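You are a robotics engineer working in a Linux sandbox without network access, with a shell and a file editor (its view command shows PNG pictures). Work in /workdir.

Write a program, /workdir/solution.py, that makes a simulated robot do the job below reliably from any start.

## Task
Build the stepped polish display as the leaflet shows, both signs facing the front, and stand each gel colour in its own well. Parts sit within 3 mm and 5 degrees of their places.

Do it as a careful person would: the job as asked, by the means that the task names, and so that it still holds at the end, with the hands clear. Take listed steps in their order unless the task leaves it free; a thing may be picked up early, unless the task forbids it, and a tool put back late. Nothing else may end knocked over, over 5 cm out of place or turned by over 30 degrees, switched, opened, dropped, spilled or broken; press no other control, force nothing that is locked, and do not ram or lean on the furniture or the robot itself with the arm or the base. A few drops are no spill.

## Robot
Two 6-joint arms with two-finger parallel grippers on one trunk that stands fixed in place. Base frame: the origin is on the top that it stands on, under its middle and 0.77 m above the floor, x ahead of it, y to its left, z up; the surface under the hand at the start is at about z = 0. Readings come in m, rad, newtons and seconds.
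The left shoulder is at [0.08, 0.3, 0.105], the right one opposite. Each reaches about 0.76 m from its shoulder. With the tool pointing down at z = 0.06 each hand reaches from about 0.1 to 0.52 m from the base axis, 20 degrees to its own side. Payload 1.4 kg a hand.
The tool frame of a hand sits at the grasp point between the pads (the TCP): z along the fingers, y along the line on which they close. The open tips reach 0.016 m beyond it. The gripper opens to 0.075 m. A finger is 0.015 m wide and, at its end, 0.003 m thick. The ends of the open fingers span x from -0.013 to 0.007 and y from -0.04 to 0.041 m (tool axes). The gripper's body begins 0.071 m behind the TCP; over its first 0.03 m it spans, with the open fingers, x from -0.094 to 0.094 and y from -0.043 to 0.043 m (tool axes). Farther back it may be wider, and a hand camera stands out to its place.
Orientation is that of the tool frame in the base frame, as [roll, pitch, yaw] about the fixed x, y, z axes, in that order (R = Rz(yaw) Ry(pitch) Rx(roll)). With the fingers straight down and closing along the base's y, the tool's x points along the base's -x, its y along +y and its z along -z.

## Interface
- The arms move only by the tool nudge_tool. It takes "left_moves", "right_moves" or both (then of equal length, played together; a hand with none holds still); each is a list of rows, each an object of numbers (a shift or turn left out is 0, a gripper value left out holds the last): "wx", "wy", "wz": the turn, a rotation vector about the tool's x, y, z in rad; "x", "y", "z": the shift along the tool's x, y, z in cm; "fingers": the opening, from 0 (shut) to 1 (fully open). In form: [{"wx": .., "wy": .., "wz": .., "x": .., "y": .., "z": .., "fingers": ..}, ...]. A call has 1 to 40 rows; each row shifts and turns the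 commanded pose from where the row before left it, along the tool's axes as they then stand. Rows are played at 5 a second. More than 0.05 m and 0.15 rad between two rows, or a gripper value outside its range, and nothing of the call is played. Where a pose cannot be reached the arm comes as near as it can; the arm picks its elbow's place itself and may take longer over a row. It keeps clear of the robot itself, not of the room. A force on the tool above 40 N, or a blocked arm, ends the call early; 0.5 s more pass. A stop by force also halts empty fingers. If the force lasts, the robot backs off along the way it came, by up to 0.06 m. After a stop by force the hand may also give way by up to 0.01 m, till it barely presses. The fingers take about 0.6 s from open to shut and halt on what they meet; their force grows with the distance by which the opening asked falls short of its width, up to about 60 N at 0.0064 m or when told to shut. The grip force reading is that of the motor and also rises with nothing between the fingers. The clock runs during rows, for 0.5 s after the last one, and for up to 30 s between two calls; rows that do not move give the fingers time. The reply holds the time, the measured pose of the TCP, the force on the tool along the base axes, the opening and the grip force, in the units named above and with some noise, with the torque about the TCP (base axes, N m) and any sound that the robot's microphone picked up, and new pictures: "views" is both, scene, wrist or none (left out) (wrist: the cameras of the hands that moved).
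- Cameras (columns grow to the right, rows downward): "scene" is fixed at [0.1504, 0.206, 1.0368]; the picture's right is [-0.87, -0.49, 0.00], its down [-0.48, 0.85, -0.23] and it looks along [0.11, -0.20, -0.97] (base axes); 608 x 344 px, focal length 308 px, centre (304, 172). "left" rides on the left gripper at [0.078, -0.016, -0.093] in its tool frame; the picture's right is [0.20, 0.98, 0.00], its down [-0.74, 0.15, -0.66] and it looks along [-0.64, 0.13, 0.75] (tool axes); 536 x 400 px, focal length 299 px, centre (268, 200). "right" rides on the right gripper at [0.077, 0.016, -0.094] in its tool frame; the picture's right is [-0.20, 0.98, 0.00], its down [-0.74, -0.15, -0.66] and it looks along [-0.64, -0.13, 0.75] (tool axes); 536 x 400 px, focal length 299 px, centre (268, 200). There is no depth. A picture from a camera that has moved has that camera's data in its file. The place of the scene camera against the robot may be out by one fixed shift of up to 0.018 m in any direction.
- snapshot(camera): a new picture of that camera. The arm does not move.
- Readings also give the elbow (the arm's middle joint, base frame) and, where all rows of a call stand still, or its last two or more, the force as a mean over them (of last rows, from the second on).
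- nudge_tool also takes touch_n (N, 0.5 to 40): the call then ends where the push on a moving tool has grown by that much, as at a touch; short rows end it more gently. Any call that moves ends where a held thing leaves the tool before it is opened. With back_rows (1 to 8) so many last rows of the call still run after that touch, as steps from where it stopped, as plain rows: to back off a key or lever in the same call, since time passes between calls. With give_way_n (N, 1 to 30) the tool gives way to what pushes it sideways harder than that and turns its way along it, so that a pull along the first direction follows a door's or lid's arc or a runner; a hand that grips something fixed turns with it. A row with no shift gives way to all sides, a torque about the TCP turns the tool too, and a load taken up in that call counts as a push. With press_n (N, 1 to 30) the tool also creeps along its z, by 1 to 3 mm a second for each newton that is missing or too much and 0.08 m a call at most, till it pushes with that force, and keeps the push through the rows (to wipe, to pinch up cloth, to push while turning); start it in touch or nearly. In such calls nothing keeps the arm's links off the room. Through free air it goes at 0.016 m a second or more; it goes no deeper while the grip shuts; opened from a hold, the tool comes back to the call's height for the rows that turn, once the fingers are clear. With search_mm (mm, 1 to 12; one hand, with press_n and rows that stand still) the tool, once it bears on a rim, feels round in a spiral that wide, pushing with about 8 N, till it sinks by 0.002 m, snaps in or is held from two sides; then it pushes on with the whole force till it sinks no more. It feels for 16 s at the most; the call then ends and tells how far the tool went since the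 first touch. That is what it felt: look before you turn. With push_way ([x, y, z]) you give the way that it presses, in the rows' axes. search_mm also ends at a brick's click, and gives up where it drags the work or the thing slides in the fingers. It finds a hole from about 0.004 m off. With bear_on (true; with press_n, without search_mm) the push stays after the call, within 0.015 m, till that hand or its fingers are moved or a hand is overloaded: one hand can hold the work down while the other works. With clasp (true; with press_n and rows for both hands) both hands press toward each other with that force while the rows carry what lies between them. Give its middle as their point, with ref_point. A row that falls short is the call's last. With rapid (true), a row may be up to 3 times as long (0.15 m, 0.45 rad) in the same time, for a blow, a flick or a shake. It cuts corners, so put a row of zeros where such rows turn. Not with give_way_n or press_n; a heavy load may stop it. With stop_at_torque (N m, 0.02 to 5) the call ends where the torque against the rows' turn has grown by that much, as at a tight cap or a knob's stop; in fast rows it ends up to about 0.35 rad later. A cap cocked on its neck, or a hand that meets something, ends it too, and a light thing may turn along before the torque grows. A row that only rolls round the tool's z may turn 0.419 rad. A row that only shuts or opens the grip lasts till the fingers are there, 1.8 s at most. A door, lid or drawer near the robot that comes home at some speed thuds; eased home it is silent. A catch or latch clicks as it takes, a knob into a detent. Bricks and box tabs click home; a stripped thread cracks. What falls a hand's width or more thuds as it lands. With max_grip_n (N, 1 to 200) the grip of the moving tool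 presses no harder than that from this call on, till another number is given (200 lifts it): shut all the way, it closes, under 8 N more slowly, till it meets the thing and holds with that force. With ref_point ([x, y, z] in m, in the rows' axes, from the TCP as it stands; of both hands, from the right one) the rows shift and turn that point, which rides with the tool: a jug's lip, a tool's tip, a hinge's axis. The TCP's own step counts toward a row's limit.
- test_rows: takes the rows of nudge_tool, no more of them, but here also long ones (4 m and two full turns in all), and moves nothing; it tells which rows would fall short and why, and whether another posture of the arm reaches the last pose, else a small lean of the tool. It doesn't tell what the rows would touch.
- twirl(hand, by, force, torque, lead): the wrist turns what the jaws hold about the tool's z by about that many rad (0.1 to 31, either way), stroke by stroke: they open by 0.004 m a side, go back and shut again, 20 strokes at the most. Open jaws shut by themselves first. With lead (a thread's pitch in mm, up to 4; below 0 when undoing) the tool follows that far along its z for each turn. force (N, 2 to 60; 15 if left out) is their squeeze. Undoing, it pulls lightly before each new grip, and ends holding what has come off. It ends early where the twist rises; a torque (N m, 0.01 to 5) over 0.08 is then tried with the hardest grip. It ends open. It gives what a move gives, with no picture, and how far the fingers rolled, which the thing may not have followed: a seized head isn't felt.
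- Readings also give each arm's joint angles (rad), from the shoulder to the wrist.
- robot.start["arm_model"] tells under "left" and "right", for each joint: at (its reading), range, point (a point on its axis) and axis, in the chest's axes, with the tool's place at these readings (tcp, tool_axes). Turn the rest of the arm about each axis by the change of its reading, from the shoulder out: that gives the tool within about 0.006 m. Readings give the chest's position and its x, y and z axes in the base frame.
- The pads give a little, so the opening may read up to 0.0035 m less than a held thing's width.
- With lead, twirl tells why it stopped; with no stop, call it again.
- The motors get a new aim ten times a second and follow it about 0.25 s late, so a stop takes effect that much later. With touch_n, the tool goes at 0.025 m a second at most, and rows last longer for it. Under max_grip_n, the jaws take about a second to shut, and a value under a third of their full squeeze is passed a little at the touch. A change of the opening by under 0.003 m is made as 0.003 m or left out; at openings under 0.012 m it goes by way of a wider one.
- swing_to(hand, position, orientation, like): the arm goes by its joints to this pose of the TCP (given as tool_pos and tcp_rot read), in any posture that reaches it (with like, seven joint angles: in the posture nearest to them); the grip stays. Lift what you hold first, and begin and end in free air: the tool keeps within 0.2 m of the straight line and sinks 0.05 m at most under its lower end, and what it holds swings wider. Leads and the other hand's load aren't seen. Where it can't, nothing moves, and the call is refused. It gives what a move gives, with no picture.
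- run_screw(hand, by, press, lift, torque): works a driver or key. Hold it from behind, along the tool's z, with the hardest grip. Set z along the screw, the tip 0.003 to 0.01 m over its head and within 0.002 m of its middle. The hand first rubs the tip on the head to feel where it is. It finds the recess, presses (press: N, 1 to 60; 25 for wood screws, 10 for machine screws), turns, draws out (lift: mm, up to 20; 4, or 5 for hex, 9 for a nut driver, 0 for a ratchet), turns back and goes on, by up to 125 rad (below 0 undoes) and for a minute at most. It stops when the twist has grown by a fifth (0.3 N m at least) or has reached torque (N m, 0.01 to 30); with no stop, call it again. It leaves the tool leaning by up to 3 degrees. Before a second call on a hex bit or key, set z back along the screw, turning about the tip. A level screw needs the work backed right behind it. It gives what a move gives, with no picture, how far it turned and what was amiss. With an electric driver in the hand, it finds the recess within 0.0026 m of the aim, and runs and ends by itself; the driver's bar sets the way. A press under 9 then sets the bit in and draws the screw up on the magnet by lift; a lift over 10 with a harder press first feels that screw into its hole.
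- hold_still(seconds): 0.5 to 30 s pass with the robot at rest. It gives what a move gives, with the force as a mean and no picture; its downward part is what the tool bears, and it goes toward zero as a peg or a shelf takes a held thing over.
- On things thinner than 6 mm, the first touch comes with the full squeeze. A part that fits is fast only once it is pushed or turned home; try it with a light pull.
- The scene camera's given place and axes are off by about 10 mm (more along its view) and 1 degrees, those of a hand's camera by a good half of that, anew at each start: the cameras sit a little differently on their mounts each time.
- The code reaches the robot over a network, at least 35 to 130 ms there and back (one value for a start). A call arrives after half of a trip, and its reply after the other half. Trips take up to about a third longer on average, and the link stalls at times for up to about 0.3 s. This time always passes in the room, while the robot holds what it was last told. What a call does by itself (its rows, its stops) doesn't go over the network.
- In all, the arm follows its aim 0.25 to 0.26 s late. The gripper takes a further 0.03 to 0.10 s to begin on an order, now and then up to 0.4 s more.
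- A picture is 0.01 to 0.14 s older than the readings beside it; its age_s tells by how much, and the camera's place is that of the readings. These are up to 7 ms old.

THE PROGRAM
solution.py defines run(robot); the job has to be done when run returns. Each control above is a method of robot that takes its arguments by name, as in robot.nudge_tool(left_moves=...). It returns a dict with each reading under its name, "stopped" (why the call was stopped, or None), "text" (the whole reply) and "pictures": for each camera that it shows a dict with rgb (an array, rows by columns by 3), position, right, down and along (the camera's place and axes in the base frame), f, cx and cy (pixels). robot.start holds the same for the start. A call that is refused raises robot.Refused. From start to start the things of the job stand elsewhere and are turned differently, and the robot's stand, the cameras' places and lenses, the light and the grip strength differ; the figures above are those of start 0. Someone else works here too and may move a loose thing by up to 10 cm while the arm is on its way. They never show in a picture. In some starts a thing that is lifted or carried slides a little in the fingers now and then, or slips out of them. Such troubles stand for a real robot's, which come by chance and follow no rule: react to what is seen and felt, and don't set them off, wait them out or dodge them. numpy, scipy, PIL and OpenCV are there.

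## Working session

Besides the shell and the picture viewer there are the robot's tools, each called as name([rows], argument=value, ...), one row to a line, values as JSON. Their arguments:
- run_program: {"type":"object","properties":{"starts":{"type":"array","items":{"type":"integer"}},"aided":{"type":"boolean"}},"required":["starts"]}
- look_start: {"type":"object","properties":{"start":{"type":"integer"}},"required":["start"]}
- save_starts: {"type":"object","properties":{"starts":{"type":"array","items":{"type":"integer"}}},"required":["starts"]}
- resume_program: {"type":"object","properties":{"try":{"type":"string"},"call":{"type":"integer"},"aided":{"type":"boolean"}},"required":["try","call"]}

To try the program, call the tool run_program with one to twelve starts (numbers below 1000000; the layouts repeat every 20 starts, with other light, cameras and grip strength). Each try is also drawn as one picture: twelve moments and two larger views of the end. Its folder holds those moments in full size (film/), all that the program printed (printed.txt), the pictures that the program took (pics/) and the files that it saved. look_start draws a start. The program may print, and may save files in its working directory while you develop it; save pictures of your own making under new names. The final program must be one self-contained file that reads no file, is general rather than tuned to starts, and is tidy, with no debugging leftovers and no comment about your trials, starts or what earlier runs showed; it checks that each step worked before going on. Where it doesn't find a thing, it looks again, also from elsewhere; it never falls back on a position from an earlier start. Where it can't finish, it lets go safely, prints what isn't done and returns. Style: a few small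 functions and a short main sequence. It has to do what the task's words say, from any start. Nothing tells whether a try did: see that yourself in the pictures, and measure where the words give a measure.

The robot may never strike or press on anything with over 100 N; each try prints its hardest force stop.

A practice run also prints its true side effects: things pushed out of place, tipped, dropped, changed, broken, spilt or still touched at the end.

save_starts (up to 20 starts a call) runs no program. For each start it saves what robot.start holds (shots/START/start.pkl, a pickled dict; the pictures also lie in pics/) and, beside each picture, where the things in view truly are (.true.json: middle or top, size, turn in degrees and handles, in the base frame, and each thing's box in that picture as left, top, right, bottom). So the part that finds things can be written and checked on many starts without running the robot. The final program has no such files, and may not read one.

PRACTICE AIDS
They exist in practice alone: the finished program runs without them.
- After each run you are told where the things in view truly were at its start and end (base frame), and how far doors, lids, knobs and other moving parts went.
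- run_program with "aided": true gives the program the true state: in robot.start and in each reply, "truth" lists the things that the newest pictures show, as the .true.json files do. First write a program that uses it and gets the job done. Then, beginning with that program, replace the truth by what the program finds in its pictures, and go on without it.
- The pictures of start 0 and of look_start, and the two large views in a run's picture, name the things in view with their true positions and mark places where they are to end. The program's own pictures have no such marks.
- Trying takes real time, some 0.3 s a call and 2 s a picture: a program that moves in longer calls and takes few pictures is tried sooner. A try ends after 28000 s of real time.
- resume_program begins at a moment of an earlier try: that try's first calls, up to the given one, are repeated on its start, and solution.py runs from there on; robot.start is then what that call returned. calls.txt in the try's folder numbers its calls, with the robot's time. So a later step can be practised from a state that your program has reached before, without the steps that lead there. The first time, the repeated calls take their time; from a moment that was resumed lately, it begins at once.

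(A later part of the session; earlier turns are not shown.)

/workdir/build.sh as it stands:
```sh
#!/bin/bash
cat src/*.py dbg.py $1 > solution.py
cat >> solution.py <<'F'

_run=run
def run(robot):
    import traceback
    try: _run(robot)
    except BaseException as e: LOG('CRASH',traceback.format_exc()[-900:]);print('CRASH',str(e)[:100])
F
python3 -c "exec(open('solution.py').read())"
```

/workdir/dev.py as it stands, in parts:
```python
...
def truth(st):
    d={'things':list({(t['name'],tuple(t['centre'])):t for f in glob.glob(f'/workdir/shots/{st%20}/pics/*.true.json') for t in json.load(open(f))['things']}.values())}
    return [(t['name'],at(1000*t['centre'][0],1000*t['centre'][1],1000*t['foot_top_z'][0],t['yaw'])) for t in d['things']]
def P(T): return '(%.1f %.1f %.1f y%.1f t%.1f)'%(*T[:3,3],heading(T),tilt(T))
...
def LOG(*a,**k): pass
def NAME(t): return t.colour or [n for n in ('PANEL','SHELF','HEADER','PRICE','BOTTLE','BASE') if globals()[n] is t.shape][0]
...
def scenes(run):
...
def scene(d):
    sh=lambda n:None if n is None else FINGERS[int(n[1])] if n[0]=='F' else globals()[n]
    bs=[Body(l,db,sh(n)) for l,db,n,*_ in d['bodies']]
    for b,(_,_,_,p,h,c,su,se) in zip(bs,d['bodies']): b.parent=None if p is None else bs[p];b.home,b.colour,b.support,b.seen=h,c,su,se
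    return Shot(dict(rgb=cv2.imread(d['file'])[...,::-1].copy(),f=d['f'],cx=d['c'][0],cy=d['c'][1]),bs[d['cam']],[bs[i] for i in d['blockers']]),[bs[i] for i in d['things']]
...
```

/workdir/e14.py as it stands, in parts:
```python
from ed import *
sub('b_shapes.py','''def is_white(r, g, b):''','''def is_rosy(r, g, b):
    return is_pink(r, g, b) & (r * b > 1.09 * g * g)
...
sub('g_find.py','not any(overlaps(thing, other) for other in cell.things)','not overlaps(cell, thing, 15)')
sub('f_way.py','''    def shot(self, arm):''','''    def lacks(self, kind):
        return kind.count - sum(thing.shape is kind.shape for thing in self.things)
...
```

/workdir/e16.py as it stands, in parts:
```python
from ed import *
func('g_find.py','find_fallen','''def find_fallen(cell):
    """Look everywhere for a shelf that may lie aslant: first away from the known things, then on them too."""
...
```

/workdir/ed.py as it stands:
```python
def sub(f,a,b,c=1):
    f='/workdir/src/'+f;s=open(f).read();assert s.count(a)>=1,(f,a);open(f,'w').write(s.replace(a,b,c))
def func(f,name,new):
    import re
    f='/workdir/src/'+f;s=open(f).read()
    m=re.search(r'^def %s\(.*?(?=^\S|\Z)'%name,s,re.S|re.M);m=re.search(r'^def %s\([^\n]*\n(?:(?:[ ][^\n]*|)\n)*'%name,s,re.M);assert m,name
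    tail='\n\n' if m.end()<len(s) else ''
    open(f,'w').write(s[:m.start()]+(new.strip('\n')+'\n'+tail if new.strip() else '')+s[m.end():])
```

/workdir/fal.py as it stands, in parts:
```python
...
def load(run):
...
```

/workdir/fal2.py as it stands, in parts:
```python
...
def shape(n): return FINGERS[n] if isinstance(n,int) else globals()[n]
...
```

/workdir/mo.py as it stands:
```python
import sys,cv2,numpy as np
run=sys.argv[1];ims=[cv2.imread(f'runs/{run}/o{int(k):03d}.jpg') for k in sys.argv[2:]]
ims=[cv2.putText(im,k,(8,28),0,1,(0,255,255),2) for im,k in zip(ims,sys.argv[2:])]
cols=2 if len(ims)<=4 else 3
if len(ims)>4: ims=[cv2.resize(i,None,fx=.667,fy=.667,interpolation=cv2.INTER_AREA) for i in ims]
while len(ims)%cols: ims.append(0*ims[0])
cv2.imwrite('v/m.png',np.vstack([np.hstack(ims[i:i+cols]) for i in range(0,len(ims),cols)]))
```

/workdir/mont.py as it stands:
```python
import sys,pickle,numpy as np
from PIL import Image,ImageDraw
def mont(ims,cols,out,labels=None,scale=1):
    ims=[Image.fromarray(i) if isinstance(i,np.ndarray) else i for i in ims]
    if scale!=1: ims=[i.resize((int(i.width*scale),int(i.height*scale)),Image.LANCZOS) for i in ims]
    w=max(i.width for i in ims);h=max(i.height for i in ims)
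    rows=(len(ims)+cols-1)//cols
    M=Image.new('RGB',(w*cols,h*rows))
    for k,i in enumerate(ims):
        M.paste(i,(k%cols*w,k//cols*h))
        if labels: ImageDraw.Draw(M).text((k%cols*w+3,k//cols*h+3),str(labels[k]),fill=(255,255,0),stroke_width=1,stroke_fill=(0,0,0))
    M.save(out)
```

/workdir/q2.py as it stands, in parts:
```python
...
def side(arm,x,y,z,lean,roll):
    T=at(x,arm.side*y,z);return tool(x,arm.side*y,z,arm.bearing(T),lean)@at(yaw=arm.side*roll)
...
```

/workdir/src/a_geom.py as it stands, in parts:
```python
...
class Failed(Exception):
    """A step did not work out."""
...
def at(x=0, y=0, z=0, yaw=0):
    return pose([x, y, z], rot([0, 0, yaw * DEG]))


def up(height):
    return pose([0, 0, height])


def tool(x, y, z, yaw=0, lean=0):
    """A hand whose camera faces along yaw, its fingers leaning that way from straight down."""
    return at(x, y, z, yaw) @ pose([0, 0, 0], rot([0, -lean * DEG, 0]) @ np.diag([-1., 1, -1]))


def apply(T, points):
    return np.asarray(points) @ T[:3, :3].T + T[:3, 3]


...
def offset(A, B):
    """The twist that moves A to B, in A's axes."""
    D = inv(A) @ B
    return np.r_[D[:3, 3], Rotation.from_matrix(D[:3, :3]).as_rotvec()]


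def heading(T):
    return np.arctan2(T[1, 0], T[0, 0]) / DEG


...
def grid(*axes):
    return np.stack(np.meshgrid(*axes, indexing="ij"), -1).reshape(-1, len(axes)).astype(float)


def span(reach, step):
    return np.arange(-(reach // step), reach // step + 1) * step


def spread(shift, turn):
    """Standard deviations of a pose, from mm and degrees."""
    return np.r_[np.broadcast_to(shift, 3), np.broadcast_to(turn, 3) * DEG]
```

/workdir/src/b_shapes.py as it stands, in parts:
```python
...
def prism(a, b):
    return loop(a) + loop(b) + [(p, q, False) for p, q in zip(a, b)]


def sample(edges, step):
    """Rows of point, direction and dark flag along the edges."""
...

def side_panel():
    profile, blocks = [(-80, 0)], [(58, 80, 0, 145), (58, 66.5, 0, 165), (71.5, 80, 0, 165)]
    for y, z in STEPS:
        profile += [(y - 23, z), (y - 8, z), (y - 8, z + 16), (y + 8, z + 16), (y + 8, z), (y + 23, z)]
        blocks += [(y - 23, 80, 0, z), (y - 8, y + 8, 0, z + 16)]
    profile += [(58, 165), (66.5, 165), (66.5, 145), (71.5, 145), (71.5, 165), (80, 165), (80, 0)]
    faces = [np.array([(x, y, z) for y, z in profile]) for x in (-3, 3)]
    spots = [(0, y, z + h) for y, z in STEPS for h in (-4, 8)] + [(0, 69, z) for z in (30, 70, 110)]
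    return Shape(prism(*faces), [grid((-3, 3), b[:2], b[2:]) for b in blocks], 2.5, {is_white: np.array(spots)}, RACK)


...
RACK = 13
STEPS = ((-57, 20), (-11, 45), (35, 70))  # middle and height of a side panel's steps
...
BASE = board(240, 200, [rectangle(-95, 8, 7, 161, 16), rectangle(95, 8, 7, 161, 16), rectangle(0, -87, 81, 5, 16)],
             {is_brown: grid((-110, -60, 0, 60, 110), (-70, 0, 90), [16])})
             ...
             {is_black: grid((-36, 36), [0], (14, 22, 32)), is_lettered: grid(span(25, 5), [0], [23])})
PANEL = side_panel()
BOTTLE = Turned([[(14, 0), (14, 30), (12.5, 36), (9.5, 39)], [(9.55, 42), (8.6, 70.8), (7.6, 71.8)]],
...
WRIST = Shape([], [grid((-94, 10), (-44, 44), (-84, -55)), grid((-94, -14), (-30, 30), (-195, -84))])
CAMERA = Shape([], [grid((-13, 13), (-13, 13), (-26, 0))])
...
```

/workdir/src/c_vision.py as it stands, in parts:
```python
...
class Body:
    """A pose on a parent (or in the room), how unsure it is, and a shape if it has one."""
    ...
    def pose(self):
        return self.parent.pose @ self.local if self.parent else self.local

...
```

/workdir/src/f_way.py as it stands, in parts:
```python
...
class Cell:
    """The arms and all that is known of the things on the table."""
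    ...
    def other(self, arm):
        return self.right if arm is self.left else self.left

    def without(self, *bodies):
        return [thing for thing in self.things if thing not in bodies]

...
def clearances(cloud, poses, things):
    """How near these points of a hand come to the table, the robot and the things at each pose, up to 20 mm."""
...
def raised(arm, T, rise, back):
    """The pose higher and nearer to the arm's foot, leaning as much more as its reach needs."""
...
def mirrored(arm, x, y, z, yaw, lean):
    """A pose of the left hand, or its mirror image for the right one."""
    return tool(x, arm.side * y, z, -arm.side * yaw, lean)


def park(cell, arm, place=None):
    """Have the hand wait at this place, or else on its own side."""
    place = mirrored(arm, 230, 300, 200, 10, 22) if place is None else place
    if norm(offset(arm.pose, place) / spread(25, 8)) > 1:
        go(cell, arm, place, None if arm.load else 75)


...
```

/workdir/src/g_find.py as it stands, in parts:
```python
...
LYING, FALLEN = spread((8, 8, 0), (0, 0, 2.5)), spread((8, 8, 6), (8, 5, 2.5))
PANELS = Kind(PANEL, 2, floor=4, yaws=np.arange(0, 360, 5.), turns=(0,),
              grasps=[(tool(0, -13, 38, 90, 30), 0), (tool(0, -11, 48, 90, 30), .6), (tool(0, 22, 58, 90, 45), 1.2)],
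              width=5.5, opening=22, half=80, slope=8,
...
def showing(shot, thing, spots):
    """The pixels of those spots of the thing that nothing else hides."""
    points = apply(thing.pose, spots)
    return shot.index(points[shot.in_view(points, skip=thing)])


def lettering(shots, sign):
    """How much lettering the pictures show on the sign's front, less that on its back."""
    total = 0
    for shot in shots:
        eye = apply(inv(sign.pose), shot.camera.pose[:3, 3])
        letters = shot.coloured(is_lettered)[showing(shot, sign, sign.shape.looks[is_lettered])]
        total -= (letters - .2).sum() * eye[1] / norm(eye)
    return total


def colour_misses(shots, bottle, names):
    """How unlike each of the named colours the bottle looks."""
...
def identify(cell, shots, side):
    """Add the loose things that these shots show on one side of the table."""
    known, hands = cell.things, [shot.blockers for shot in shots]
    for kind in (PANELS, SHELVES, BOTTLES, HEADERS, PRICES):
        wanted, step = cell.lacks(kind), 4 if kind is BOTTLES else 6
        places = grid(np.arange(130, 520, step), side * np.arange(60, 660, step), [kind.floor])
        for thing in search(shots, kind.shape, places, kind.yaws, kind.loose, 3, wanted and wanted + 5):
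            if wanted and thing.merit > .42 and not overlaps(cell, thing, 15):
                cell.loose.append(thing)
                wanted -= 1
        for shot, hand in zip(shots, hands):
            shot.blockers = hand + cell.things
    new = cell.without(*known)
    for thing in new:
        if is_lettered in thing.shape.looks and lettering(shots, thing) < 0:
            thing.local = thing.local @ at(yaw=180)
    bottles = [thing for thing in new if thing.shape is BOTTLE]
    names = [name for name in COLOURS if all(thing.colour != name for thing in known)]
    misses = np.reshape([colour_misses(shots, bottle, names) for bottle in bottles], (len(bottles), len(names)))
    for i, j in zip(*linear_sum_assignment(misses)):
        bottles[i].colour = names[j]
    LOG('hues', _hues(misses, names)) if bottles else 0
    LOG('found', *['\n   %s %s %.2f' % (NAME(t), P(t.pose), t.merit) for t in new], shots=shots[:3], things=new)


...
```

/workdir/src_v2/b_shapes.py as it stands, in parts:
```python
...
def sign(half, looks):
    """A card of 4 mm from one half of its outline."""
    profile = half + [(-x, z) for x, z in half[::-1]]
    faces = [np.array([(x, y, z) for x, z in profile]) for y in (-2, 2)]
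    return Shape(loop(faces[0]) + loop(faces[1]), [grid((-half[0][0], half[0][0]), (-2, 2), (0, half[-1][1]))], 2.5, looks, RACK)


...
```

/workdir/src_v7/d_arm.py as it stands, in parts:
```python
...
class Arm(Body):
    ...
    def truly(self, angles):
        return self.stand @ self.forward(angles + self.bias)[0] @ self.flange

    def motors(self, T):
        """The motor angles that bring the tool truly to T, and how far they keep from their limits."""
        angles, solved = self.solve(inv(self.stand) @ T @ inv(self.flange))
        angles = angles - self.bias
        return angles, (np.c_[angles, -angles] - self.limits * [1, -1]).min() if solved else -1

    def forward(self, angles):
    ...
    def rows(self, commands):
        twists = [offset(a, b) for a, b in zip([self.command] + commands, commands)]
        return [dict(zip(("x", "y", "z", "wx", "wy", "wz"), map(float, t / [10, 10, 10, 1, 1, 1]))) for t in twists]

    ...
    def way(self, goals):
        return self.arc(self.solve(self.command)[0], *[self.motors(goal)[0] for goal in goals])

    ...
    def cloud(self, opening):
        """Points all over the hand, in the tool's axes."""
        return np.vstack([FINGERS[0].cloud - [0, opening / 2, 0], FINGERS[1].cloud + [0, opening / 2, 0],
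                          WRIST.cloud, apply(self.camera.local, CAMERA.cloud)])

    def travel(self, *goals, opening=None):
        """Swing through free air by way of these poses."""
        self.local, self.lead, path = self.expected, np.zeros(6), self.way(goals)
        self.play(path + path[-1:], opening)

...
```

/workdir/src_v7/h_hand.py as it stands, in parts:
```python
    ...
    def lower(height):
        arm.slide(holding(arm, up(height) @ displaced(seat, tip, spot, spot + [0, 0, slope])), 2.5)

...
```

```bash
cd /workdir; sed -n 60,86p runs/049_start42/log.txt | cut -c1-150; python3 - <<'F'
from dev import *
for n,T in truth(42):
    if 'panel' in n or 'header' in n: print(n,P(T))
F
python3 mo.py 049_start42 7 8 9; python3 -c "
import cv2,numpy as np
a=cv2.imread('/workdir/runs/049_start42/film/11_782s.png');print(a.shape)
m=cv2.imread('/workdir/v/m.png');a=cv2.resize(a,(804,600));m[600:,804:]=a;cv2.imwrite('/workdir/v/m.png',m)"
```

```text
 ===== right side panel
 TEST right hand would fall short: row 11 (row 11: the arm would meet the robot's body; short by 0.027 m and 0.0 rad; another posture of the arm reach
 FAILED complete no grasp fits
#15 locate (254.2 32.4 0.0 y-90.2 t0.0) 0.98 446 0.97
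 hues pink 0.00/1.06 orange 0.01/1.21 red 0.06/0.71 blue 0.10/1.39 yellow 0.00/1.57 brown 0.16/0.71 green 0.00/1.54 purple 0.01/1.39 teal 0.00/1.45 bl
#16 found 
   PANEL (243.4 -373.5 3.8 y-90.9 t0.0) 0.64 
   pink (301.4 -215.7 4.0 y0.0 t0.0) 0.68 
   orange (375.2 -161.7 3.3 y0.0 t0.0) 0.67 
   red (186.1 -271.9 4.1 y0.0 t0.0) 0.64 
   blue (243.5 -272.7 4.3 y0.0 t0.0) 0.64 
   yellow (243.8 -215.4 4.2 y0.0 t0.0) 0.61 
   brown (186.1 -215.1 4.1 y0.0 t0.0) 0.61 
   green (359.5 -273.4 3.4 y0.0 t0.0) 0.60 
   purple (359.6 -215.7 3.5 y0.0 t0.0) 0.58 
   teal (186.5 -157.2 4.0 y0.0 t0.0) 0.55 
   black (302.5 -157.5 3.6 y0.0 t0.0) 0.54 
   grey (300.8 -273.4 3.9 y0.0 t0.0) 0.53 
   white (244.2 -157.6 4.0 y0.0 t0.0) 0.51 
   HEADER (231.9 -472.7 4.0 y179.2 t0.2) 0.68
#17 found 
   SHELF (248.4 348.2 12.0 y84.6 t0.0) 0.95 
   SHELF (320.7 339.6 12.0 y86.1 t0.0) 0.94 
   SHELF (176.1 356.7 12.0 y86.6 t0.0) 0.83 
   PRICE (380.7 338.7 3.9 y-94.6 t0.6) 0.73
 ===== right side panel
 TEST right hand would fall short: row 3, 4 (row 3: the arm would meet the robot's body; short by 0.008 m and 0.0 rad; another posture of the arm reac
header sign (237.0 -473.0 4.0 y179.0 t0.0)
side panel (245.0 -423.0 4.0 y-91.0 t0.0)
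side panel (246.0 -373.0 4.0 y-91.0 t0.0)
(400, 640, 3)Traceback (most recent call last):
  File "/workdir/mo.py", line 7, in <module>
    cv2.imwrite('v/m.png',np.vstack([np.hstack(ims[i:i+cols]) for i in range(0,len(ims),cols)]))
                          ~~~~~~~~~^^^^^^^^^^^^^^^^^^^^^^^^^^^^^^^^^^^^^^^^^^^^^^^^^^^^^^^^^^^^
    return _nx.concatenate(arrs, 0, dtype=dtype, casting=casting)
           ~~~~~~~~~~~~~~~^^^^^^^^^^^^^^^^^^^^^^^^^^^^^^^^^^^^^^^
ValueError: all the input array dimensions except for the concatenation axis must match exactly, but along dimension 1, the array at index 0 has size 1608 and the array at index 1 has size 3216
Traceback (most recent call last):
  File "<string>", line 4, in <module>
    m=cv2.imread('/workdir/v/m.png');a=cv2.resize(a,(804,600));m[600:,804:]=a;cv2.imwrite('/workdir/v/m.png',m)
                                                               ~^^^^^^^^^^^
ValueError: could not broadcast input array from shape (600,804,3) into shape (200,1796,3)
```

View /workdir/v/m.png

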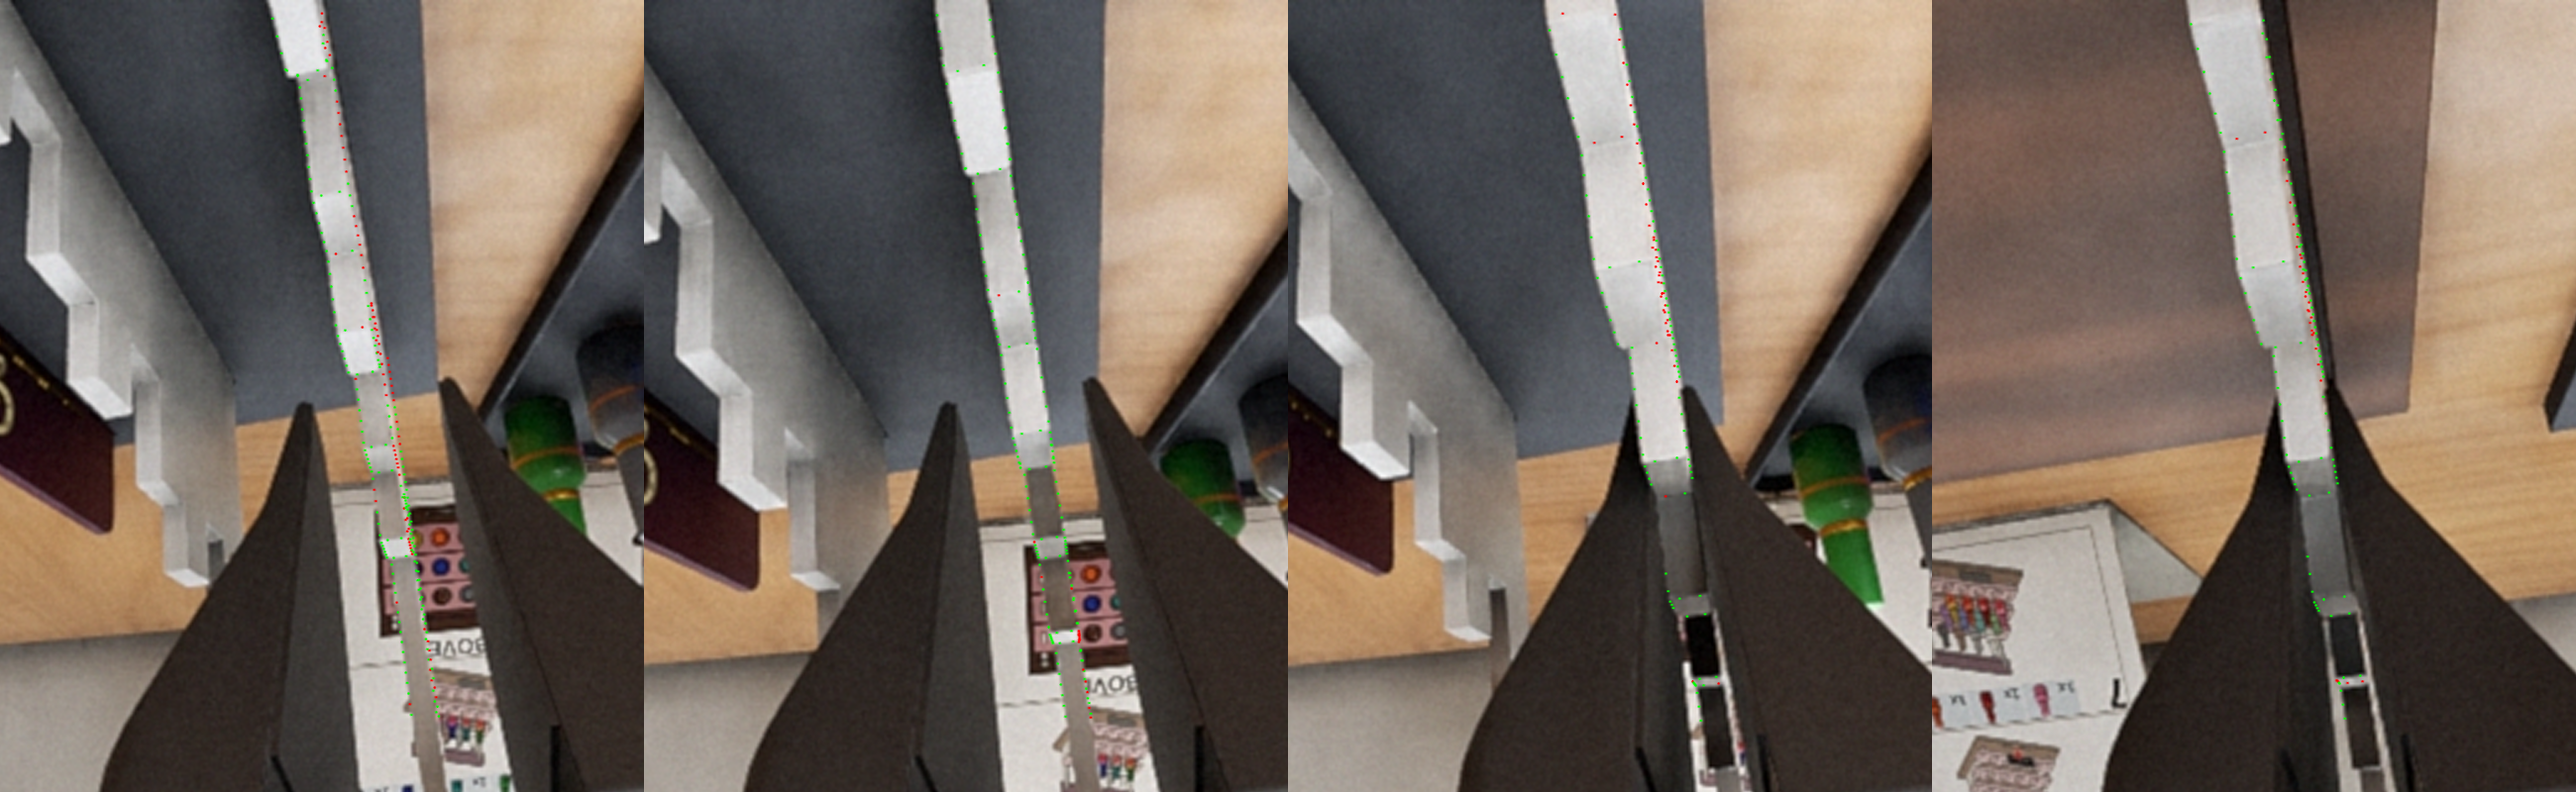

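```bash
cd /workdir; cat > pg.py <<'F'
from fal import *
cell,g=load('049_start42')
S=scenes('049_start42')
_,th=scene(S[1]);_,th2=scene(S[2])
cell.loose=th+th2;cell.base=Body(at(254,32,0,-90),LYING,BASE)
arm=cell.right
print(arm.limits,offset(np.eye(4),arm.camera.local)[:3])
pans=[t for t in th if t.shape is PANEL]
seatL,seatR=cell.base.pose@at(-95,8,6),cell.base.pose@at(95,8,6)
for y,z in ((-13,38),(-11,44),(0,38),(-22,34),(22,58),(10,45)):
  for lean in (5,10,15,20,25,30,38,45):
    gr=tool(0,y,z,90,lean);out=[]
    for p in pans:
        poses=[p.pose@up(h)@gr for h in (50,25,0)]
        out.append('sl %.2f room %.0f'%(min(arm.motors(T)[1] for T in poses),min(clearances(arm.cloud(22),poses,cell.without(*pans)))))
    for s in (seatL,seatR):
        poses=[s@up(h)@gr for h in (30,15,0)]
        out.append('sl %.2f room %.0f'%(min(arm.motors(T)[1] for T in poses),min(clearances(arm.cloud(22),poses,cell.without(*pans)))))
    own=min(clearances(np.vstack([WRIST.cloud,apply(arm.camera.local,CAMERA.cloud)*[1,0,1]]),[up(50+h)@gr for h in(0,25,50)],[Body(up(50),shape=PANEL)]))
    print(y,z,lean,' | '.join(out),'own %.0f'%own)
F
OMP_NUM_THREADS=1 python3 pg.py
```

```text
[[-2.58  3.02]
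 [-1.54  2.06]
 [ 0.03  3.05]
 [-1.54  1.54]
 [ 0.03  3.11]
 [-2.06  2.06]] [ 74.95  14.14 -98.39]
-13 38 5 sl 0.37 room 19 | sl 0.38 room 20 | sl 0.01 room 12 | sl 0.42 room 12 own -3
-13 38 10 sl 0.43 room 9 | sl 0.43 room 20 | sl 0.10 room 11 | sl 0.48 room 11 own -3
-13 38 15 sl 0.48 room 4 | sl 0.49 room 19 | sl 0.18 room 11 | sl 0.54 room 11 own -3
-13 38 20 sl 0.53 room -1 | sl 0.54 room 19 | sl 0.25 room 11 | sl 0.60 room 11 own 1
-13 38 25 sl 0.51 room -5 | sl 0.59 room 19 | sl 0.31 room 11 | sl 0.66 room 11 own 9
-13 38 30 sl 0.46 room -8 | sl 0.55 room 19 | sl 0.37 room 11 | sl 0.71 room 11 own 17
-13 38 38 sl 0.36 room -11 | sl 0.46 room 16 | sl 0.46 room 12 | sl 0.80 room 12 own 20
-13 38 45 sl 0.28 room -14 | sl 0.38 room 16 | sl 0.54 room 13 | sl 0.73 room 13 own 20
-11 44 5 sl 0.35 room 20 | sl 0.36 room 20 | sl -0.03 room 18 | sl 0.40 room 18 own -3
-11 44 10 sl 0.40 room 13 | sl 0.41 room 20 | sl 0.07 room 17 | sl 0.46 room 17 own -3
-11 44 15 sl 0.46 room 6 | sl 0.47 room 20 | sl 0.15 room 17 | sl 0.52 room 17 own -3
-11 44 20 sl 0.51 room 1 | sl 0.52 room 20 | sl 0.22 room 17 | sl 0.58 room 17 own -1
-11 44 25 sl 0.54 room -4 | sl 0.57 room 20 | sl 0.28 room 17 | sl 0.64 room 17 own 7
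-11 44 30 sl 0.48 room -7 | sl 0.57 room 20 | sl 0.35 room 17 | sl 0.69 room 17 own 15
-11 44 38 sl 0.39 room -10 | sl 0.48 room 19 | sl 0.44 room 18 | sl 0.78 room 18 own 20
-11 44 45 sl 0.30 room -13 | sl 0.41 room 19 | sl 0.52 room 19 | sl 0.75 room 19 own 20
0 38 5 sl 0.38 room 20 | sl 0.38 room 20 | sl -0.04 room 12 | sl 0.42 room 12 own 3
0 38 10 sl 0.44 room 19 | sl 0.44 room 20 | sl 0.07 room 11 | sl 0.48 room 11 own -2
0 38 15 sl 0.50 room 11 | sl 0.50 room 19 | sl 0.16 room 11 | sl 0.55 room 11 own -3
0 38 20 sl 0.56 room 6 | sl 0.56 room 19 | sl 0.24 room 11 | sl 0.61 room 11 own -3
0 38 25 sl 0.54 room 2 | sl 0.62 room 19 | sl 0.31 room 11 | sl 0.67 room 11 own -3
0 38 30 sl 0.48 room -2 | sl 0.57 room 19 | sl 0.37 room 11 | sl 0.73 room 11 own 4
0 38 38 sl 0.38 room -8 | sl 0.47 room 16 | sl 0.47 room 12 | sl 0.82 room 12 own 18
0 38 45 sl 0.29 room -11 | sl 0.39 room 16 | sl 0.56 room 13 | sl 0.74 room 13 own 20
-22 34 5 sl 0.38 room 12 | sl 0.39 room 19 | sl 0.06 room 8 | sl 0.44 room 8 own -3
-22 34 10 sl 0.43 room 4 | sl 0.44 room 19 | sl 0.14 room 7 | sl 0.50 room 7 own -3
-22 34 15 sl 0.48 room -2 | sl 0.49 room 19 | sl 0.21 room 7 | sl 0.56 room 7 own 3
-22 34 20 sl 0.53 room -5 | sl 0.54 room 19 | sl 0.27 room 7 | sl 0.61 room 7 own 10
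-22 34 25 sl 0.48 room -8 | sl 0.57 room 18 | sl 0.33 room 7 | sl 0.66 room 7 own 18
-22 34 30 sl 0.43 room -10 | sl 0.52 room 16 | sl 0.38 room 7 | sl 0.72 room 7 own 20
-22 34 38 sl 0.34 room -12 | sl 0.44 room 16 | sl 0.47 room 8 | sl 0.78 room 8 own 20
-22 34 45 sl 0.26 room -14 | sl 0.37 room 13 | sl 0.54 room 9 | sl 0.71 room 9 own 20
22 58 5 sl 0.31 room 20 | sl 0.31 room 20 | sl -1.00 room 20 | sl 0.33 room 20 own -1
22 58 10 sl 0.38 room 20 | sl 0.38 room 20 | sl -1.00 room 20 | sl 0.40 room 20 own -1
22 58 15 sl 0.45 room 20 | sl 0.44 room 20 | sl -0.01 room 20 | sl 0.47 room 20 own 3
22 58 20 sl 0.51 room 20 | sl 0.51 room 20 | sl 0.11 room 20 | sl 0.54 room 20 own 4
22 58 25 sl 0.58 room 19 | sl 0.57 room 20 | sl 0.20 room 20 | sl 0.61 room 20 own -2
22 58 30 sl 0.59 room 14 | sl 0.64 room 20 | sl 0.29 room 20 | sl 0.68 room 20 own -3
22 58 38 sl 0.49 room 7 | sl 0.57 room 20 | sl 0.41 room 20 | sl 0.79 room 20 own -3
22 58 45 sl 0.39 room 4 | sl 0.48 room 20 | sl 0.52 room 20 | sl 0.82 room 20 own 8
10 45 5 sl 0.36 room 20 | sl 0.36 room 20 | sl -1.00 room 19 | sl 0.39 room 19 own -1
10 45 10 sl 0.42 room 20 | sl 0.42 room 20 | sl -0.00 room 18 | sl 0.45 room 18 own 3
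10 45 15 sl 0.48 room 20 | sl 0.48 room 20 | sl 0.11 room 18 | sl 0.52 room 18 own -1
10 45 20 sl 0.55 room 14 | sl 0.55 room 20 | sl 0.19 room 18 | sl 0.59 room 18 own -3
10 45 25 sl 0.59 room 8 | sl 0.61 room 20 | sl 0.27 room 18 | sl 0.65 room 18 own -3
10 45 30 sl 0.52 room 4 | sl 0.61 room 20 | sl 0.35 room 18 | sl 0.72 room 18 own -3
10 45 38 sl 0.42 room -1 | sl 0.51 room 19 | sl 0.46 room 19 | sl 0.82 room 19 own 8
10 45 45 sl 0.33 room -4 | sl 0.43 room 19 | sl 0.55 room 20 | sl 0.77 room 20 own 17
```

```bash
cd /workdir; python3 - <<'F'
from dev import *
for s in range(20):
    t=truth(s);print(s,*[P(T) for n,T in t if 'panel' in n],'| header',*[P(T) for n,T in t if 'header' in n],'| shelves',*['(%d %d %d)'%(*T[:2,3],heading(T)) for n,T in t if 'shelf' in n])
F
cat > ex21.py <<'F'

def run(robot):
    cell=Cell(robot);arm=cell.right
    for a in cell.arms: park(cell,a)
    def ok(poses):
        cmds=arm.way(poses[:1])[2::3]+[arm.forward(arm.motors(g)[0])[0] for g in poses]
        t=robot.test_rows(right_moves=arm.rows(cmds))['text']
        return 'every row is in reach' in t.lower()
    for gr in ((-13,38,30),(-13,38,22),(22,58,45),(10,45,38),(35,80,42),(35,76,45),(35,80,50),(45,68,55),(28,72,42)):
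        out=[]
        for y in (-300,-340,-373,-410):
            lo,hi=140,330
            for _ in range(6):
                m=(lo+hi)/2
                if ok([at(m,y,4+h,-90)@tool(0,gr[0],gr[1],90,gr[2]) for h in (50,25,0)]): hi=m
                else: lo=m
            ps=[at(hi,y,4+h,-90)@tool(0,gr[0],gr[1],90,gr[2]) for h in (50,25,0)]
            out.append('%d (room %.0f)'%(hi,min(clearances(arm.cloud(22),[up(100)@p@up(0) for p in ps][:0]+ps,[]))))
        LOG(gr,*out)
    for place in ((230,300,200,10,22),(230,350,200,0,22),(210,390,200,-20,22),(190,420,210,-40,22)):
        cell.left.travel(mirrored(cell.left,*place));out=[]
        for x in (200,250,300):
            lo,hi=60,260
            for _ in range(6):
                m=(lo+hi)/2
                if ok([tool(x,m,z,0,30) for z in (94,44)]): lo=m
                else: hi=m
            out.append(round(lo))
        LOG(place,out)
F
./build.sh ex21.py
```

```text
0 (330.0 -461.0 4.0 y-91.0 t0.0) (330.0 -411.0 4.0 y-91.0 t0.0) | header (321.0 -511.0 4.0 y179.0 t0.0) | shelves (231 281 -85) (304 283 -87) (378 285 -85)
1 (233.0 -524.0 4.0 y-75.0 t0.0) (220.0 -476.0 4.0 y-75.0 t0.0) | header (239.0 -575.0 4.0 y-165.0 t0.0) | shelves (175 255 -88) (248 253 -90) (321 252 -88)
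2 (245.0 -423.0 4.0 y-91.0 t0.0) (246.0 -373.0 4.0 y-91.0 t0.0) | header (237.0 -473.0 4.0 y179.0 t0.0) | shelves (175 358 -93) (248 350 -95) (320 341 -94)
3 (310.0 -468.0 4.0 y-83.0 t0.0) (304.0 -418.0 4.0 y-83.0 t0.0) | header (308.0 -518.0 4.0 y-173.0 t0.0) | shelves (225 250 -88) (298 248 -90) (371 246 -89)
4 (344.0 -450.0 4.0 y-91.0 t0.0) (345.0 -400.0 4.0 y-91.0 t0.0) | header (335.0 -500.0 4.0 y179.0 t0.0) | shelves (225 287 -87) (298 286 -89) (365 349 -89)
5 (319.0 -461.0 4.0 y-91.0 t0.0) (321.0 -411.0 4.0 y-91.0 t0.0) | header (310.0 -511.0 4.0 y179.0 t0.0) | shelves (222 320 97) (303 281 -91) (376 278 -90)
6 (264.0 -430.0 4.0 y-76.0 t0.0) (252.0 -382.0 4.0 y-76.0 t0.0) | header (268.0 -481.0 4.0 y-166.0 t0.0) | shelves (176 345 -85) (249 347 -87) (322 349 -86)
7 (282.0 -460.0 4.0 y-90.0 t0.0) (282.0 -410.0 4.0 y-90.0 t0.0) | header (274.0 -510.0 4.0 y180.0 t0.0) | shelves (176 285 -87) (249 286 -89) (322 286 -87)
8 (353.0 -414.0 4.0 y-88.0 t0.0) (351.0 -374.0 4.0 y-88.0 t0.0) | header (347.0 -464.0 4.0 y-178.0 t0.0) | shelves (230 357 -93) (302 349 -95) (375 341 -94)
9 (281.0 -420.0 4.0 y-80.0 t0.0) (273.0 -371.0 4.0 y-80.0 t0.0) | header (281.0 -471.0 4.0 y-170.0 t0.0) | shelves (235 342 -93) (317 309 89) (380 326 -93)
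10 (291.0 -412.0 4.0 y-91.0 t0.0) (292.0 -362.0 4.0 y-91.0 t0.0) | header (282.0 -462.0 4.0 y179.0 t0.0) | shelves (176 319 -88) (249 317 -90) (322 314 -89)
11 (312.0 -450.0 4.0 y-90.0 t0.0) (312.0 -400.0 4.0 y-90.0 t0.0) | header (304.0 -500.0 4.0 y180.0 t0.0) | shelves (228 274 -90) (301 270 -92) (374 265 -91)
12 (306.0 -429.0 4.0 y-87.0 t0.0) (303.0 -379.0 4.0 y-87.0 t0.0) | header (300.0 -479.0 4.0 y-177.0 t0.0) | shelves (234 307 -86) (307 308 -88) (380 309 -87)
13 (264.0 -498.0 4.0 y-89.0 t0.0) (263.0 -448.0 4.0 y-89.0 t0.0) | header (257.0 -548.0 4.0 y-179.0 t0.0) | shelves (227 237 -92) (300 231 -94) (373 224 -92)
14 (279.0 -430.0 4.0 y-88.0 t0.0) (278.0 -380.0 4.0 y-88.0 t0.0) | header (273.0 -480.0 4.0 y-178.0 t0.0) | shelves (177 343 -90) (250 338 -92) (323 334 -91)
15 (328.0 -477.0 4.0 y-91.0 t0.0) (329.0 -427.0 4.0 y-91.0 t0.0) | header (319.0 -527.0 4.0 y179.0 t0.0) | shelves (225 297 -87) (298 296 -89) (371 296 -87)
16 (264.0 -478.0 4.0 y-81.0 t0.0) (256.0 -429.0 4.0 y-81.0 t0.0) | header (264.0 -529.0 4.0 y-171.0 t0.0) | shelves (230 284 -89) (303 281 -91) (376 278 -89)
17 (325.0 -477.0 4.0 y-83.0 t0.0) (319.0 -427.0 4.0 y-83.0 t0.0) | header (323.0 -528.0 4.0 y-173.0 t0.0) | shelves (229 268 -91) (301 263 -93) (374 257 -91)
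18 (268.0 -430.0 4.0 y-83.0 t0.0) (262.0 -380.0 4.0 y-83.0 t0.0) | header (266.0 -480.0 4.0 y-173.0 t0.0) | shelves (174 335 -84) (247 339 -86) (320 342 -85)
19 (292.0 -475.0 4.0 y-92.0 t0.0) (294.0 -425.0 4.0 y-92.0 t0.0) | header (282.0 -525.0 4.0 y178.0 t0.0) | shelves (230 284 -89) (303 281 -91) (376 278 -89)
```

run_program(starts=[2])

```text
start 2: the program ran to its end; ended at 32 s after 294 calls; force stops 0; side effects: none; picture: runs/050_start2/film.png
truly, at the start (base frame, m): display base middle [0.289, 0.034, 0.008], turned -88.0 degrees; header sign middle [0.237, -0.473, 0.029], turned 179.0 degrees; price sign middle [0.379, 0.34, 0.022], turned -94.0 degrees; bottle shelf middle [0.175, 0.358, 0.02], turned -93.0 degrees; bottle shelf middle [0.248, 0.35, 0.02], turned -95.0 degrees; bottle shelf middle [0.32, 0.341, 0.02], turned -94.0 degrees; side panel middle [0.245, -0.423, 0.087], turned -91.0 degrees; side panel middle [0.246, -0.373, 0.087], turned -91.0 degrees; pink gel polish middle [0.304, -0.214, 0.04], turned -90.0 degrees; red gel polish middle [0.188, -0.272, 0.04], turned -90.0 degrees; orange gel polish middle [0.377, -0.16, 0.04], turned 147.0 degrees; yellow gel polish middle [0.246, -0.214, 0.04], turned -90.0 degrees; green gel polish middle [0.362, -0.272, 0.04], turned -90.0 degrees; teal gel polish middle [0.188, -0.156, 0.04], turned -90.0 degrees; blue gel polish middle [0.246, -0.272, 0.04], turned -90.0 degrees; purple gel polish middle [0.362, -0.214, 0.04], turned -90.0 degrees
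truly, at the end (base frame, m): display base middle [0.289, 0.034, 0.008], turned -88.0 degrees; header sign middle [0.237, -0.473, 0.029], turned 179.0 degrees; price sign middle [0.379, 0.34, 0.022], turned -94.0 degrees; bottle shelf middle [0.175, 0.358, 0.02], turned -93.0 degrees; bottle shelf middle [0.248, 0.35, 0.02], turned -95.0 degrees; bottle shelf middle [0.32, 0.341, 0.02], turned -94.0 degrees; side panel middle [0.245, -0.423, 0.087], turned -91.0 degrees; side panel middle [0.246, -0.373, 0.087], turned -91.0 degrees; pink gel polish middle [0.304, -0.214, 0.04], turned -90.0 degrees; red gel polish middle [0.188, -0.272, 0.04], turned -90.0 degrees; orange gel polish middle [0.377, -0.16, 0.04], turned 147.0 degrees; yellow gel polish middle [0.246, -0.214, 0.04], turned -90.0 degrees; green gel polish middle [0.362, -0.272, 0.04], turned -90.0 degrees; teal gel polish middle [0.188, -0.156, 0.04], turned -90.0 degrees; blue gel polish middle [0.246, -0.272, 0.04], turned -90.0 degrees; purple gel polish middle [0.362, -0.214, 0.04], turned -90.0 degrees
```

```bash
cd /workdir; ./build.sh empty.py; grep -v TEST runs/050_start2/log.txt
```

```text
 (-13, 38, 30) 285 (room -0) 282 (room 2) 267 (room 4) 160 (room 20)
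 (-13, 38, 22) 276 (room -0) 273 (room 2) 255 (room 3) 154 (room 20)
 (22, 58, 45) 258 (room 1) 255 (room 2) 243 (room 5) 142 (room 20)
 (10, 45, 38) 267 (room -0) 264 (room 1) 252 (room 5) 142 (room 20)
 (35, 80, 42) 243 (room 3) 243 (room 7) 229 (room 8) 142 (room 20)
 (35, 76, 45) 246 (room 5) 243 (room 6) 232 (room 8) 142 (room 20)
 (35, 80, 50) 246 (room 4) 243 (room 5) 232 (room 8) 142 (room 20)
 (45, 68, 55) 237 (room 4) 235 (room 5) 223 (room 7) 202 (room 20)
 (28, 72, 42) 252 (room 4) 249 (room 5) 237 (room 8) 142 (room 20)
 (230, 300, 200, 10, 22) [151, 138, 132]
 (230, 350, 200, 0, 22) [257, 216, 257]
 (210, 390, 200, -20, 22) [257, 257, 257]
 (190, 420, 210, -40, 22) [257, 257, 257]
```

```bash
cd /workdir; cp -r src src_v8; cat ed.py; cat > e17.py <<'F'
from ed import *
# panel: dense edges across its thickness when seen edge-on
func('b_shapes.py','side_panel','''class Panel(Shape):
    """A stepped plate of 6 mm. Seen edge-on, it is the short edges across it that tell where it is."""

    def __init__(self):
        profile, blocks = [(-80, 0)], [(58, 80, 0, 145), (58, 66.5, 0, 165), (71.5, 80, 0, 165)]
        for y, z in STEPS:
            profile += [(y - 23, z), (y - 8, z), (y - 8, z + 16), (y + 8, z + 16), (y + 8, z), (y + 23, z)]
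            blocks += [(y - 23, 80, 0, z), (y - 8, y + 8, 0, z + 16)]
        profile += [(58, 165), (66.5, 165), (66.5, 145), (71.5, 145), (71.5, 165), (80, 165), (80, 0)]
        faces = [np.array([(x, y, z) for y, z in profile]) for x in (-3, 3)]
        spots = [(0, y, z + h) for y, z in STEPS for h in (-4, 8)] + [(0, 69, z) for z in (30, 70, 110)]
        super().__init__(prism(*faces), [grid((-3, 3), b[:2], b[2:]) for b in blocks], 2.5,
                         {is_white: np.array(spots)}, RACK)
        self.across = sample([((-2.2, y, z), (2.2, y, z), False) for y, z in profile], .6)

    def outline(self, eye):
        return np.vstack([self.edges, self.across]) if abs(eye[0]) < 30 else self.edges
''')
sub('b_shapes.py','PANEL = side_panel()','PANEL = Panel()')
sub('g_find.py','''grasps=[(tool(0, -13, 38, 90, 30), 0), (tool(0, -11, 48, 90, 30), .6), (tool(0, 22, 58, 90, 45), 1.2)],''',
'''grasps=[(tool(0, y, z, 90, lean), .8 * k) for k, (y, z, lean) in enumerate(
                  [(-13, 38, 30), (-11, 48, 30), (22, 58, 45), (35, 76, 45), (45, 68, 55)])],''')
func('g_find.py','lettering','''def lettering(shots, sign):
    """Positive where the pictures show lettering on the sign's front or none on its back, else negative."""
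    total = 0
    for shot in shots:
        eye = apply(inv(sign.pose), shot.camera.pose[:3, 3])
        face = shot.image[showing(shot, sign, grid(span(30, 1.5), [2 * np.sign(eye[1])], np.arange(18, 32, 1.5)))]
        if len(face) > 150:
            dark, bright = np.percentile(face[:, 1], (20, 92)) + 10
            total -= np.log(bright / dark / 2.4) * eye[1] / norm(eye)
    return total
''')
sub('g_find.py','if is_lettered in thing.shape.looks and lettering','if isinstance(thing.shape, Sign) and lettering')
func('f_way.py','go','''def route(arm, start, goal, cloud, obstacles):
    """The stops of the shortest of several ways that keeps these points clear, and by how much it falls short."""
    ends, best, way = (start, goal), -np.inf, None
    rooms = list(clearances(cloud, ends, obstacles))
    detours = [(0, 0), (30, 0), (60, 0), (100, 0), (30, .25), (70, .25), (120, .25), (150, 0), (60, .45), (150, .4)]
    for pair in sorted(itertools.product(detours, repeat=2), key=lambda pair: np.sum(np.multiply(pair, [1, 300]))):
        stops = [raised(arm, T, *detour) for T, detour in zip(ends, pair) if detour[0]] + [goal]
        angles, slacks = zip(*[arm.motors(T) for T in [start] + stops])
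        if min(slacks[1:]) <= 0:
            continue
        poses = [arm.truly(q) for a, b in zip(angles, angles[1:])
                 for q in np.linspace(a, b, int(50 * abs(b - a).max()) + 2)]
        margin = np.inf
        for T, room in zip(poses, clearances(cloud, poses, obstacles)):
            wanted = min(15, *[r - 1 + .15 * norm((T - end)[:3, 3]) for r, end in zip(rooms, ends)])
            margin = min(margin, room - wanted if room > min(3, min(rooms) - 1) else -np.inf)
            if margin <= best:
                break
        if margin > best:
            best, way = margin, stops
        if best >= 0:
            break
    return way, -best


def go(cell, arm, goal, opening=None):
    """Swing to the goal with the hand and its load kept clear, if need be by way of where the hand waits."""
    cloud = arm.cloud(max(arm.width, opening or 0))
    if arm.load:
        cloud = np.vstack([cloud] + [apply(inv(arm.pose) @ up(-sag) @ arm.load.pose, arm.load.shape.cloud)
                                     for sag in (0, 10)])
    obstacles = cell.without(arm.load) + cell.other(arm).gripper
    way, short = route(arm, arm.expected, goal, cloud, obstacles)
    LOG('go', arm.name, P(arm.expected), P(goal), short) if short > 0 else 0
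    if short > 3.5:
        halt = waiting_place(cell, arm)
        ways, shorts = zip(*[route(arm, *leg, cloud, obstacles) for leg in ((arm.expected, halt), (halt, goal))])
        LOG('   via', shorts)
        if max(shorts) < short:
            way, short = ways[0] + ways[1], max(shorts)
    if short > 7:
        raise Failed(f"no free way for the {arm.name} hand")
    arm.travel(*way, opening=opening)
''')
func('f_way.py','park','''def waiting_place(cell, arm):
    """Over the arm's own side; well out of the other's way once it is known what stands there."""
    return mirrored(arm, 230, 300, 200, 10, 22) if arm.load or not cell.built and not cell.loose else mirrored(arm, 220, 370, 205, 0, 22)


def park(cell, arm, place=None):
    """Have the hand wait at this place, or else on its own side."""
    place = waiting_place(cell, arm) if place is None else place
    if norm(offset(arm.pose, place) / spread(25, 8)) > 1:
        go(cell, arm, place, None if arm.load else 75)
''')
F
python3 e17.py; grep -n "def waiting_place" -A4 src/f_way.py
```

```text
def sub(f,a,b,c=1):
    f='/workdir/src/'+f;s=open(f).read();assert s.count(a)>=1,(f,a);open(f,'w').write(s.replace(a,b,c))
def func(f,name,new):
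    import re
    f='/workdir/src/'+f;s=open(f).read()
    m=re.search(r'^def %s\(.*?(?=^\S|\Z)'%name,s,re.S|re.M);m=re.search(r'^def %s\([^\n]*\n(?:(?:[ ][^\n]*|)\n)*'%name,s,re.M);assert m,name
    tail='\n\n' if m.end()<len(s) else ''
    open(f,'w').write(s[:m.start()]+(new.strip('\n')+'\n'+tail if new.strip() else '')+s[m.end():])
122:def waiting_place(cell, arm):
123-    """Over the arm's own side; well out of the other's way once it is known what stands there."""
124-    return mirrored(arm, 230, 300, 200, 10, 22) if arm.load or not cell.built and not cell.loose else mirrored(arm, 220, 370, 205, 0, 22)
125-
126-
```

```bash
cd /workdir; python3 - <<'F'
from ed import *
func('f_way.py','waiting_place','''def waiting_place(cell, arm):
    """Over the arm's own side, and well out of the other's way once it is known what stands there."""
    wide = (cell.loose or cell.built) and not arm.load
    return mirrored(arm, 220, 370, 205, 0, 22) if wide else mirrored(arm, 230, 300, 200, 10, 22)
''')
F
cat > rd.py <<'F'
from dev import *
import os,collections
rows=collections.defaultdict(list)
for run in sorted(os.listdir('runs')):
    if not os.path.exists(f'runs/{run}/scenes.pkl') or int(run[:3])<44: continue
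    S=scenes(run)
    for k,d in S.items():
        if d['text'] in('read','view','found','free') and d['file'] and any(d['bodies'][i][2] in('PRICE','HEADER') for i in d['things']):
            shot,th=scene(d)
            for t in th:
                if isinstance(t.shape,Sign):
                    eye=apply(inv(t.pose),shot.camera.pose[:3,3])
                    rows[d['text'],NAME(t)].append((round(lettering([shot],t),2),run[:3]+'_'+run[9:],k,round(eye[1]/norm(eye),2)))
for key,r in rows.items():
    r.sort();v=np.array([x[0] for x in r]);print(key,len(r),'zero',(v==0).sum(),'pct',np.percentile(v[v!=0],(0,5,25,50,100)) if v.any() else '');print('   ',*[x for x in r if x[0]][:8])
F
OMP_NUM_THREADS=1 timeout 550 python3 rd.py
```

```text
('found', 'HEADER') 174 zero 144 pct [-0.23  0.17  0.7   0.92  1.14]
    (np.float64(-0.23), '047_4', 92, np.float64(-0.76)) (np.float64(0.03), '047_4', 62, np.float64(-0.75)) (np.float64(0.34), '048_8', 120, np.float64(-0.68)) (np.float64(0.36), '047_4', 83, np.float64(-0.77)) (np.float64(0.45), '047_4', 45, np.float64(-0.78)) (np.float64(0.64), '049_48', 1, np.float64(-0.79)) (np.float64(0.69), '049_48', 32, np.float64(-0.77)) (np.float64(0.7), '048_9', 1, np.float64(-0.75))
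('found', 'PRICE') 176 zero 6 pct [-0.02  0.01  0.21  0.27  0.66]
    (np.float64(-0.02), '047_2', 77, np.float64(-0.33)) (np.float64(-0.01), '047_2', 34, np.float64(-0.34)) (np.float64(-0.01), '047_4', 2, np.float64(-0.5)) (np.float64(-0.01), '049_46', 64, np.float64(-0.42)) (np.float64(0.01), '047_2', 2, np.float64(-0.33)) (np.float64(0.01), '047_2', 7, np.float64(-0.33)) (np.float64(0.01), '047_4', 87, np.float64(-0.52)) (np.float64(0.01), '047_4', 90, np.float64(-0.51))
('read', 'HEADER') 23 zero 0 pct [1.02 1.02 1.04 1.06 1.15]
    (np.float64(1.02), '045_20', 52, np.float64(-0.68)) (np.float64(1.02), '045_29', 61, np.float64(-0.69)) (np.float64(1.03), '045_21', 66, np.float64(-0.68)) (np.float64(1.03), '045_27', 56, np.float64(-0.66)) (np.float64(1.03), '046_27', 82, np.float64(-0.67)) (np.float64(1.04), '044_15', 92, np.float64(-0.68)) (np.float64(1.04), '044_19', 60, np.float64(-0.69)) (np.float64(1.04), '049_40', 50, np.float64(-0.67))
('free', 'HEADER') 288 zero 131 pct [-0.66 -0.04  0.41  0.63  1.02]
    (np.float64(-0.66), '049_40', 125, np.float64(-0.95)) (np.float64(-0.04), '044_15', 106, np.float64(-0.07)) (np.float64(-0.04), '044_18', 88, np.float64(-0.08)) (np.float64(-0.04), '044_19', 82, np.float64(-0.08)) (np.float64(-0.04), '045_26', 66, np.float64(-0.08)) (np.float64(-0.04), '045_28', 175, np.float64(-0.07)) (np.float64(-0.04), '045_29', 72, np.float64(-0.08)) (np.float64(-0.04), '046_28', 101, np.float64(-0.09))
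('read', 'PRICE') 29 zero 1 pct [0.43 0.49 0.91 0.98 1.1 ]
    (np.float64(0.43), '045_27', 96, np.float64(-0.57)) (np.float64(0.49), '045_27', 100, np.float64(-0.58)) (np.float64(0.5), '045_27', 92, np.float64(-0.57)) (np.float64(0.6), '045_27', 88, np.float64(-0.58)) (np.float64(0.62), '045_27', 84, np.float64(-0.61)) (np.float64(0.89), '044_15', 107, np.float64(-0.69)) (np.float64(0.89), '046_27', 94, np.float64(-0.68)) (np.float64(0.92), '045_27', 68, np.float64(-0.68))
('free', 'PRICE') 265 zero 244 pct [-0.04 -0.02  0.01  0.03  0.05]
    (np.float64(-0.04), '049_44', 100, np.float64(-0.08)) (np.float64(-0.02), '044_15', 115, np.float64(-0.04)) (np.float64(-0.02), '046_27', 102, np.float64(-0.07)) (np.float64(-0.01), '049_43', 96, np.float64(-0.05)) (np.float64(0.01), '044_17', 76, np.float64(-0.07)) (np.float64(0.01), '046_27', 123, np.float64(-0.09)) (np.float64(0.02), '045_26', 79, np.float64(-0.08)) (np.float64(0.02), '045_28', 188, np.float64(-0.08))
('view', 'HEADER') 101 zero 30 pct [0.22 0.42 0.68 0.73 0.97]
    (np.float64(0.22), '045_31', 195, np.float64(-0.86)) (np.float64(0.26), '045_26', 184, np.float64(-0.86)) (np.float64(0.36), '045_27', 80, np.float64(-0.87)) (np.float64(0.39), '046_28', 117, np.float64(-0.86)) (np.float64(0.44), '046_27', 105, np.float64(-0.86)) (np.float64(0.51), '045_29', 189, np.float64(-0.92)) (np.float64(0.52), '045_26', 182, np.float64(-0.91)) (np.float64(0.54), '044_18', 208, np.float64(-0.9))
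('view', 'PRICE') 101 zero 48 pct [-0.15  0.14  0.21  0.23  0.31]
    (np.float64(-0.15), '049_44', 200, np.float64(-0.31)) (np.float64(-0.14), '049_44', 102, np.float64(-0.3)) (np.float64(0.12), '044_15', 215, np.float64(-0.28)) (np.float64(0.15), '044_15', 117, np.float64(-0.3)) (np.float64(0.16), '045_31', 195, np.float64(-0.3)) (np.float64(0.16), '046_27', 125, np.float64(-0.3)) (np.float64(0.17), '045_26', 184, np.float64(-0.31)) (np.float64(0.19), '049_43', 200, np.float64(-0.29))
```

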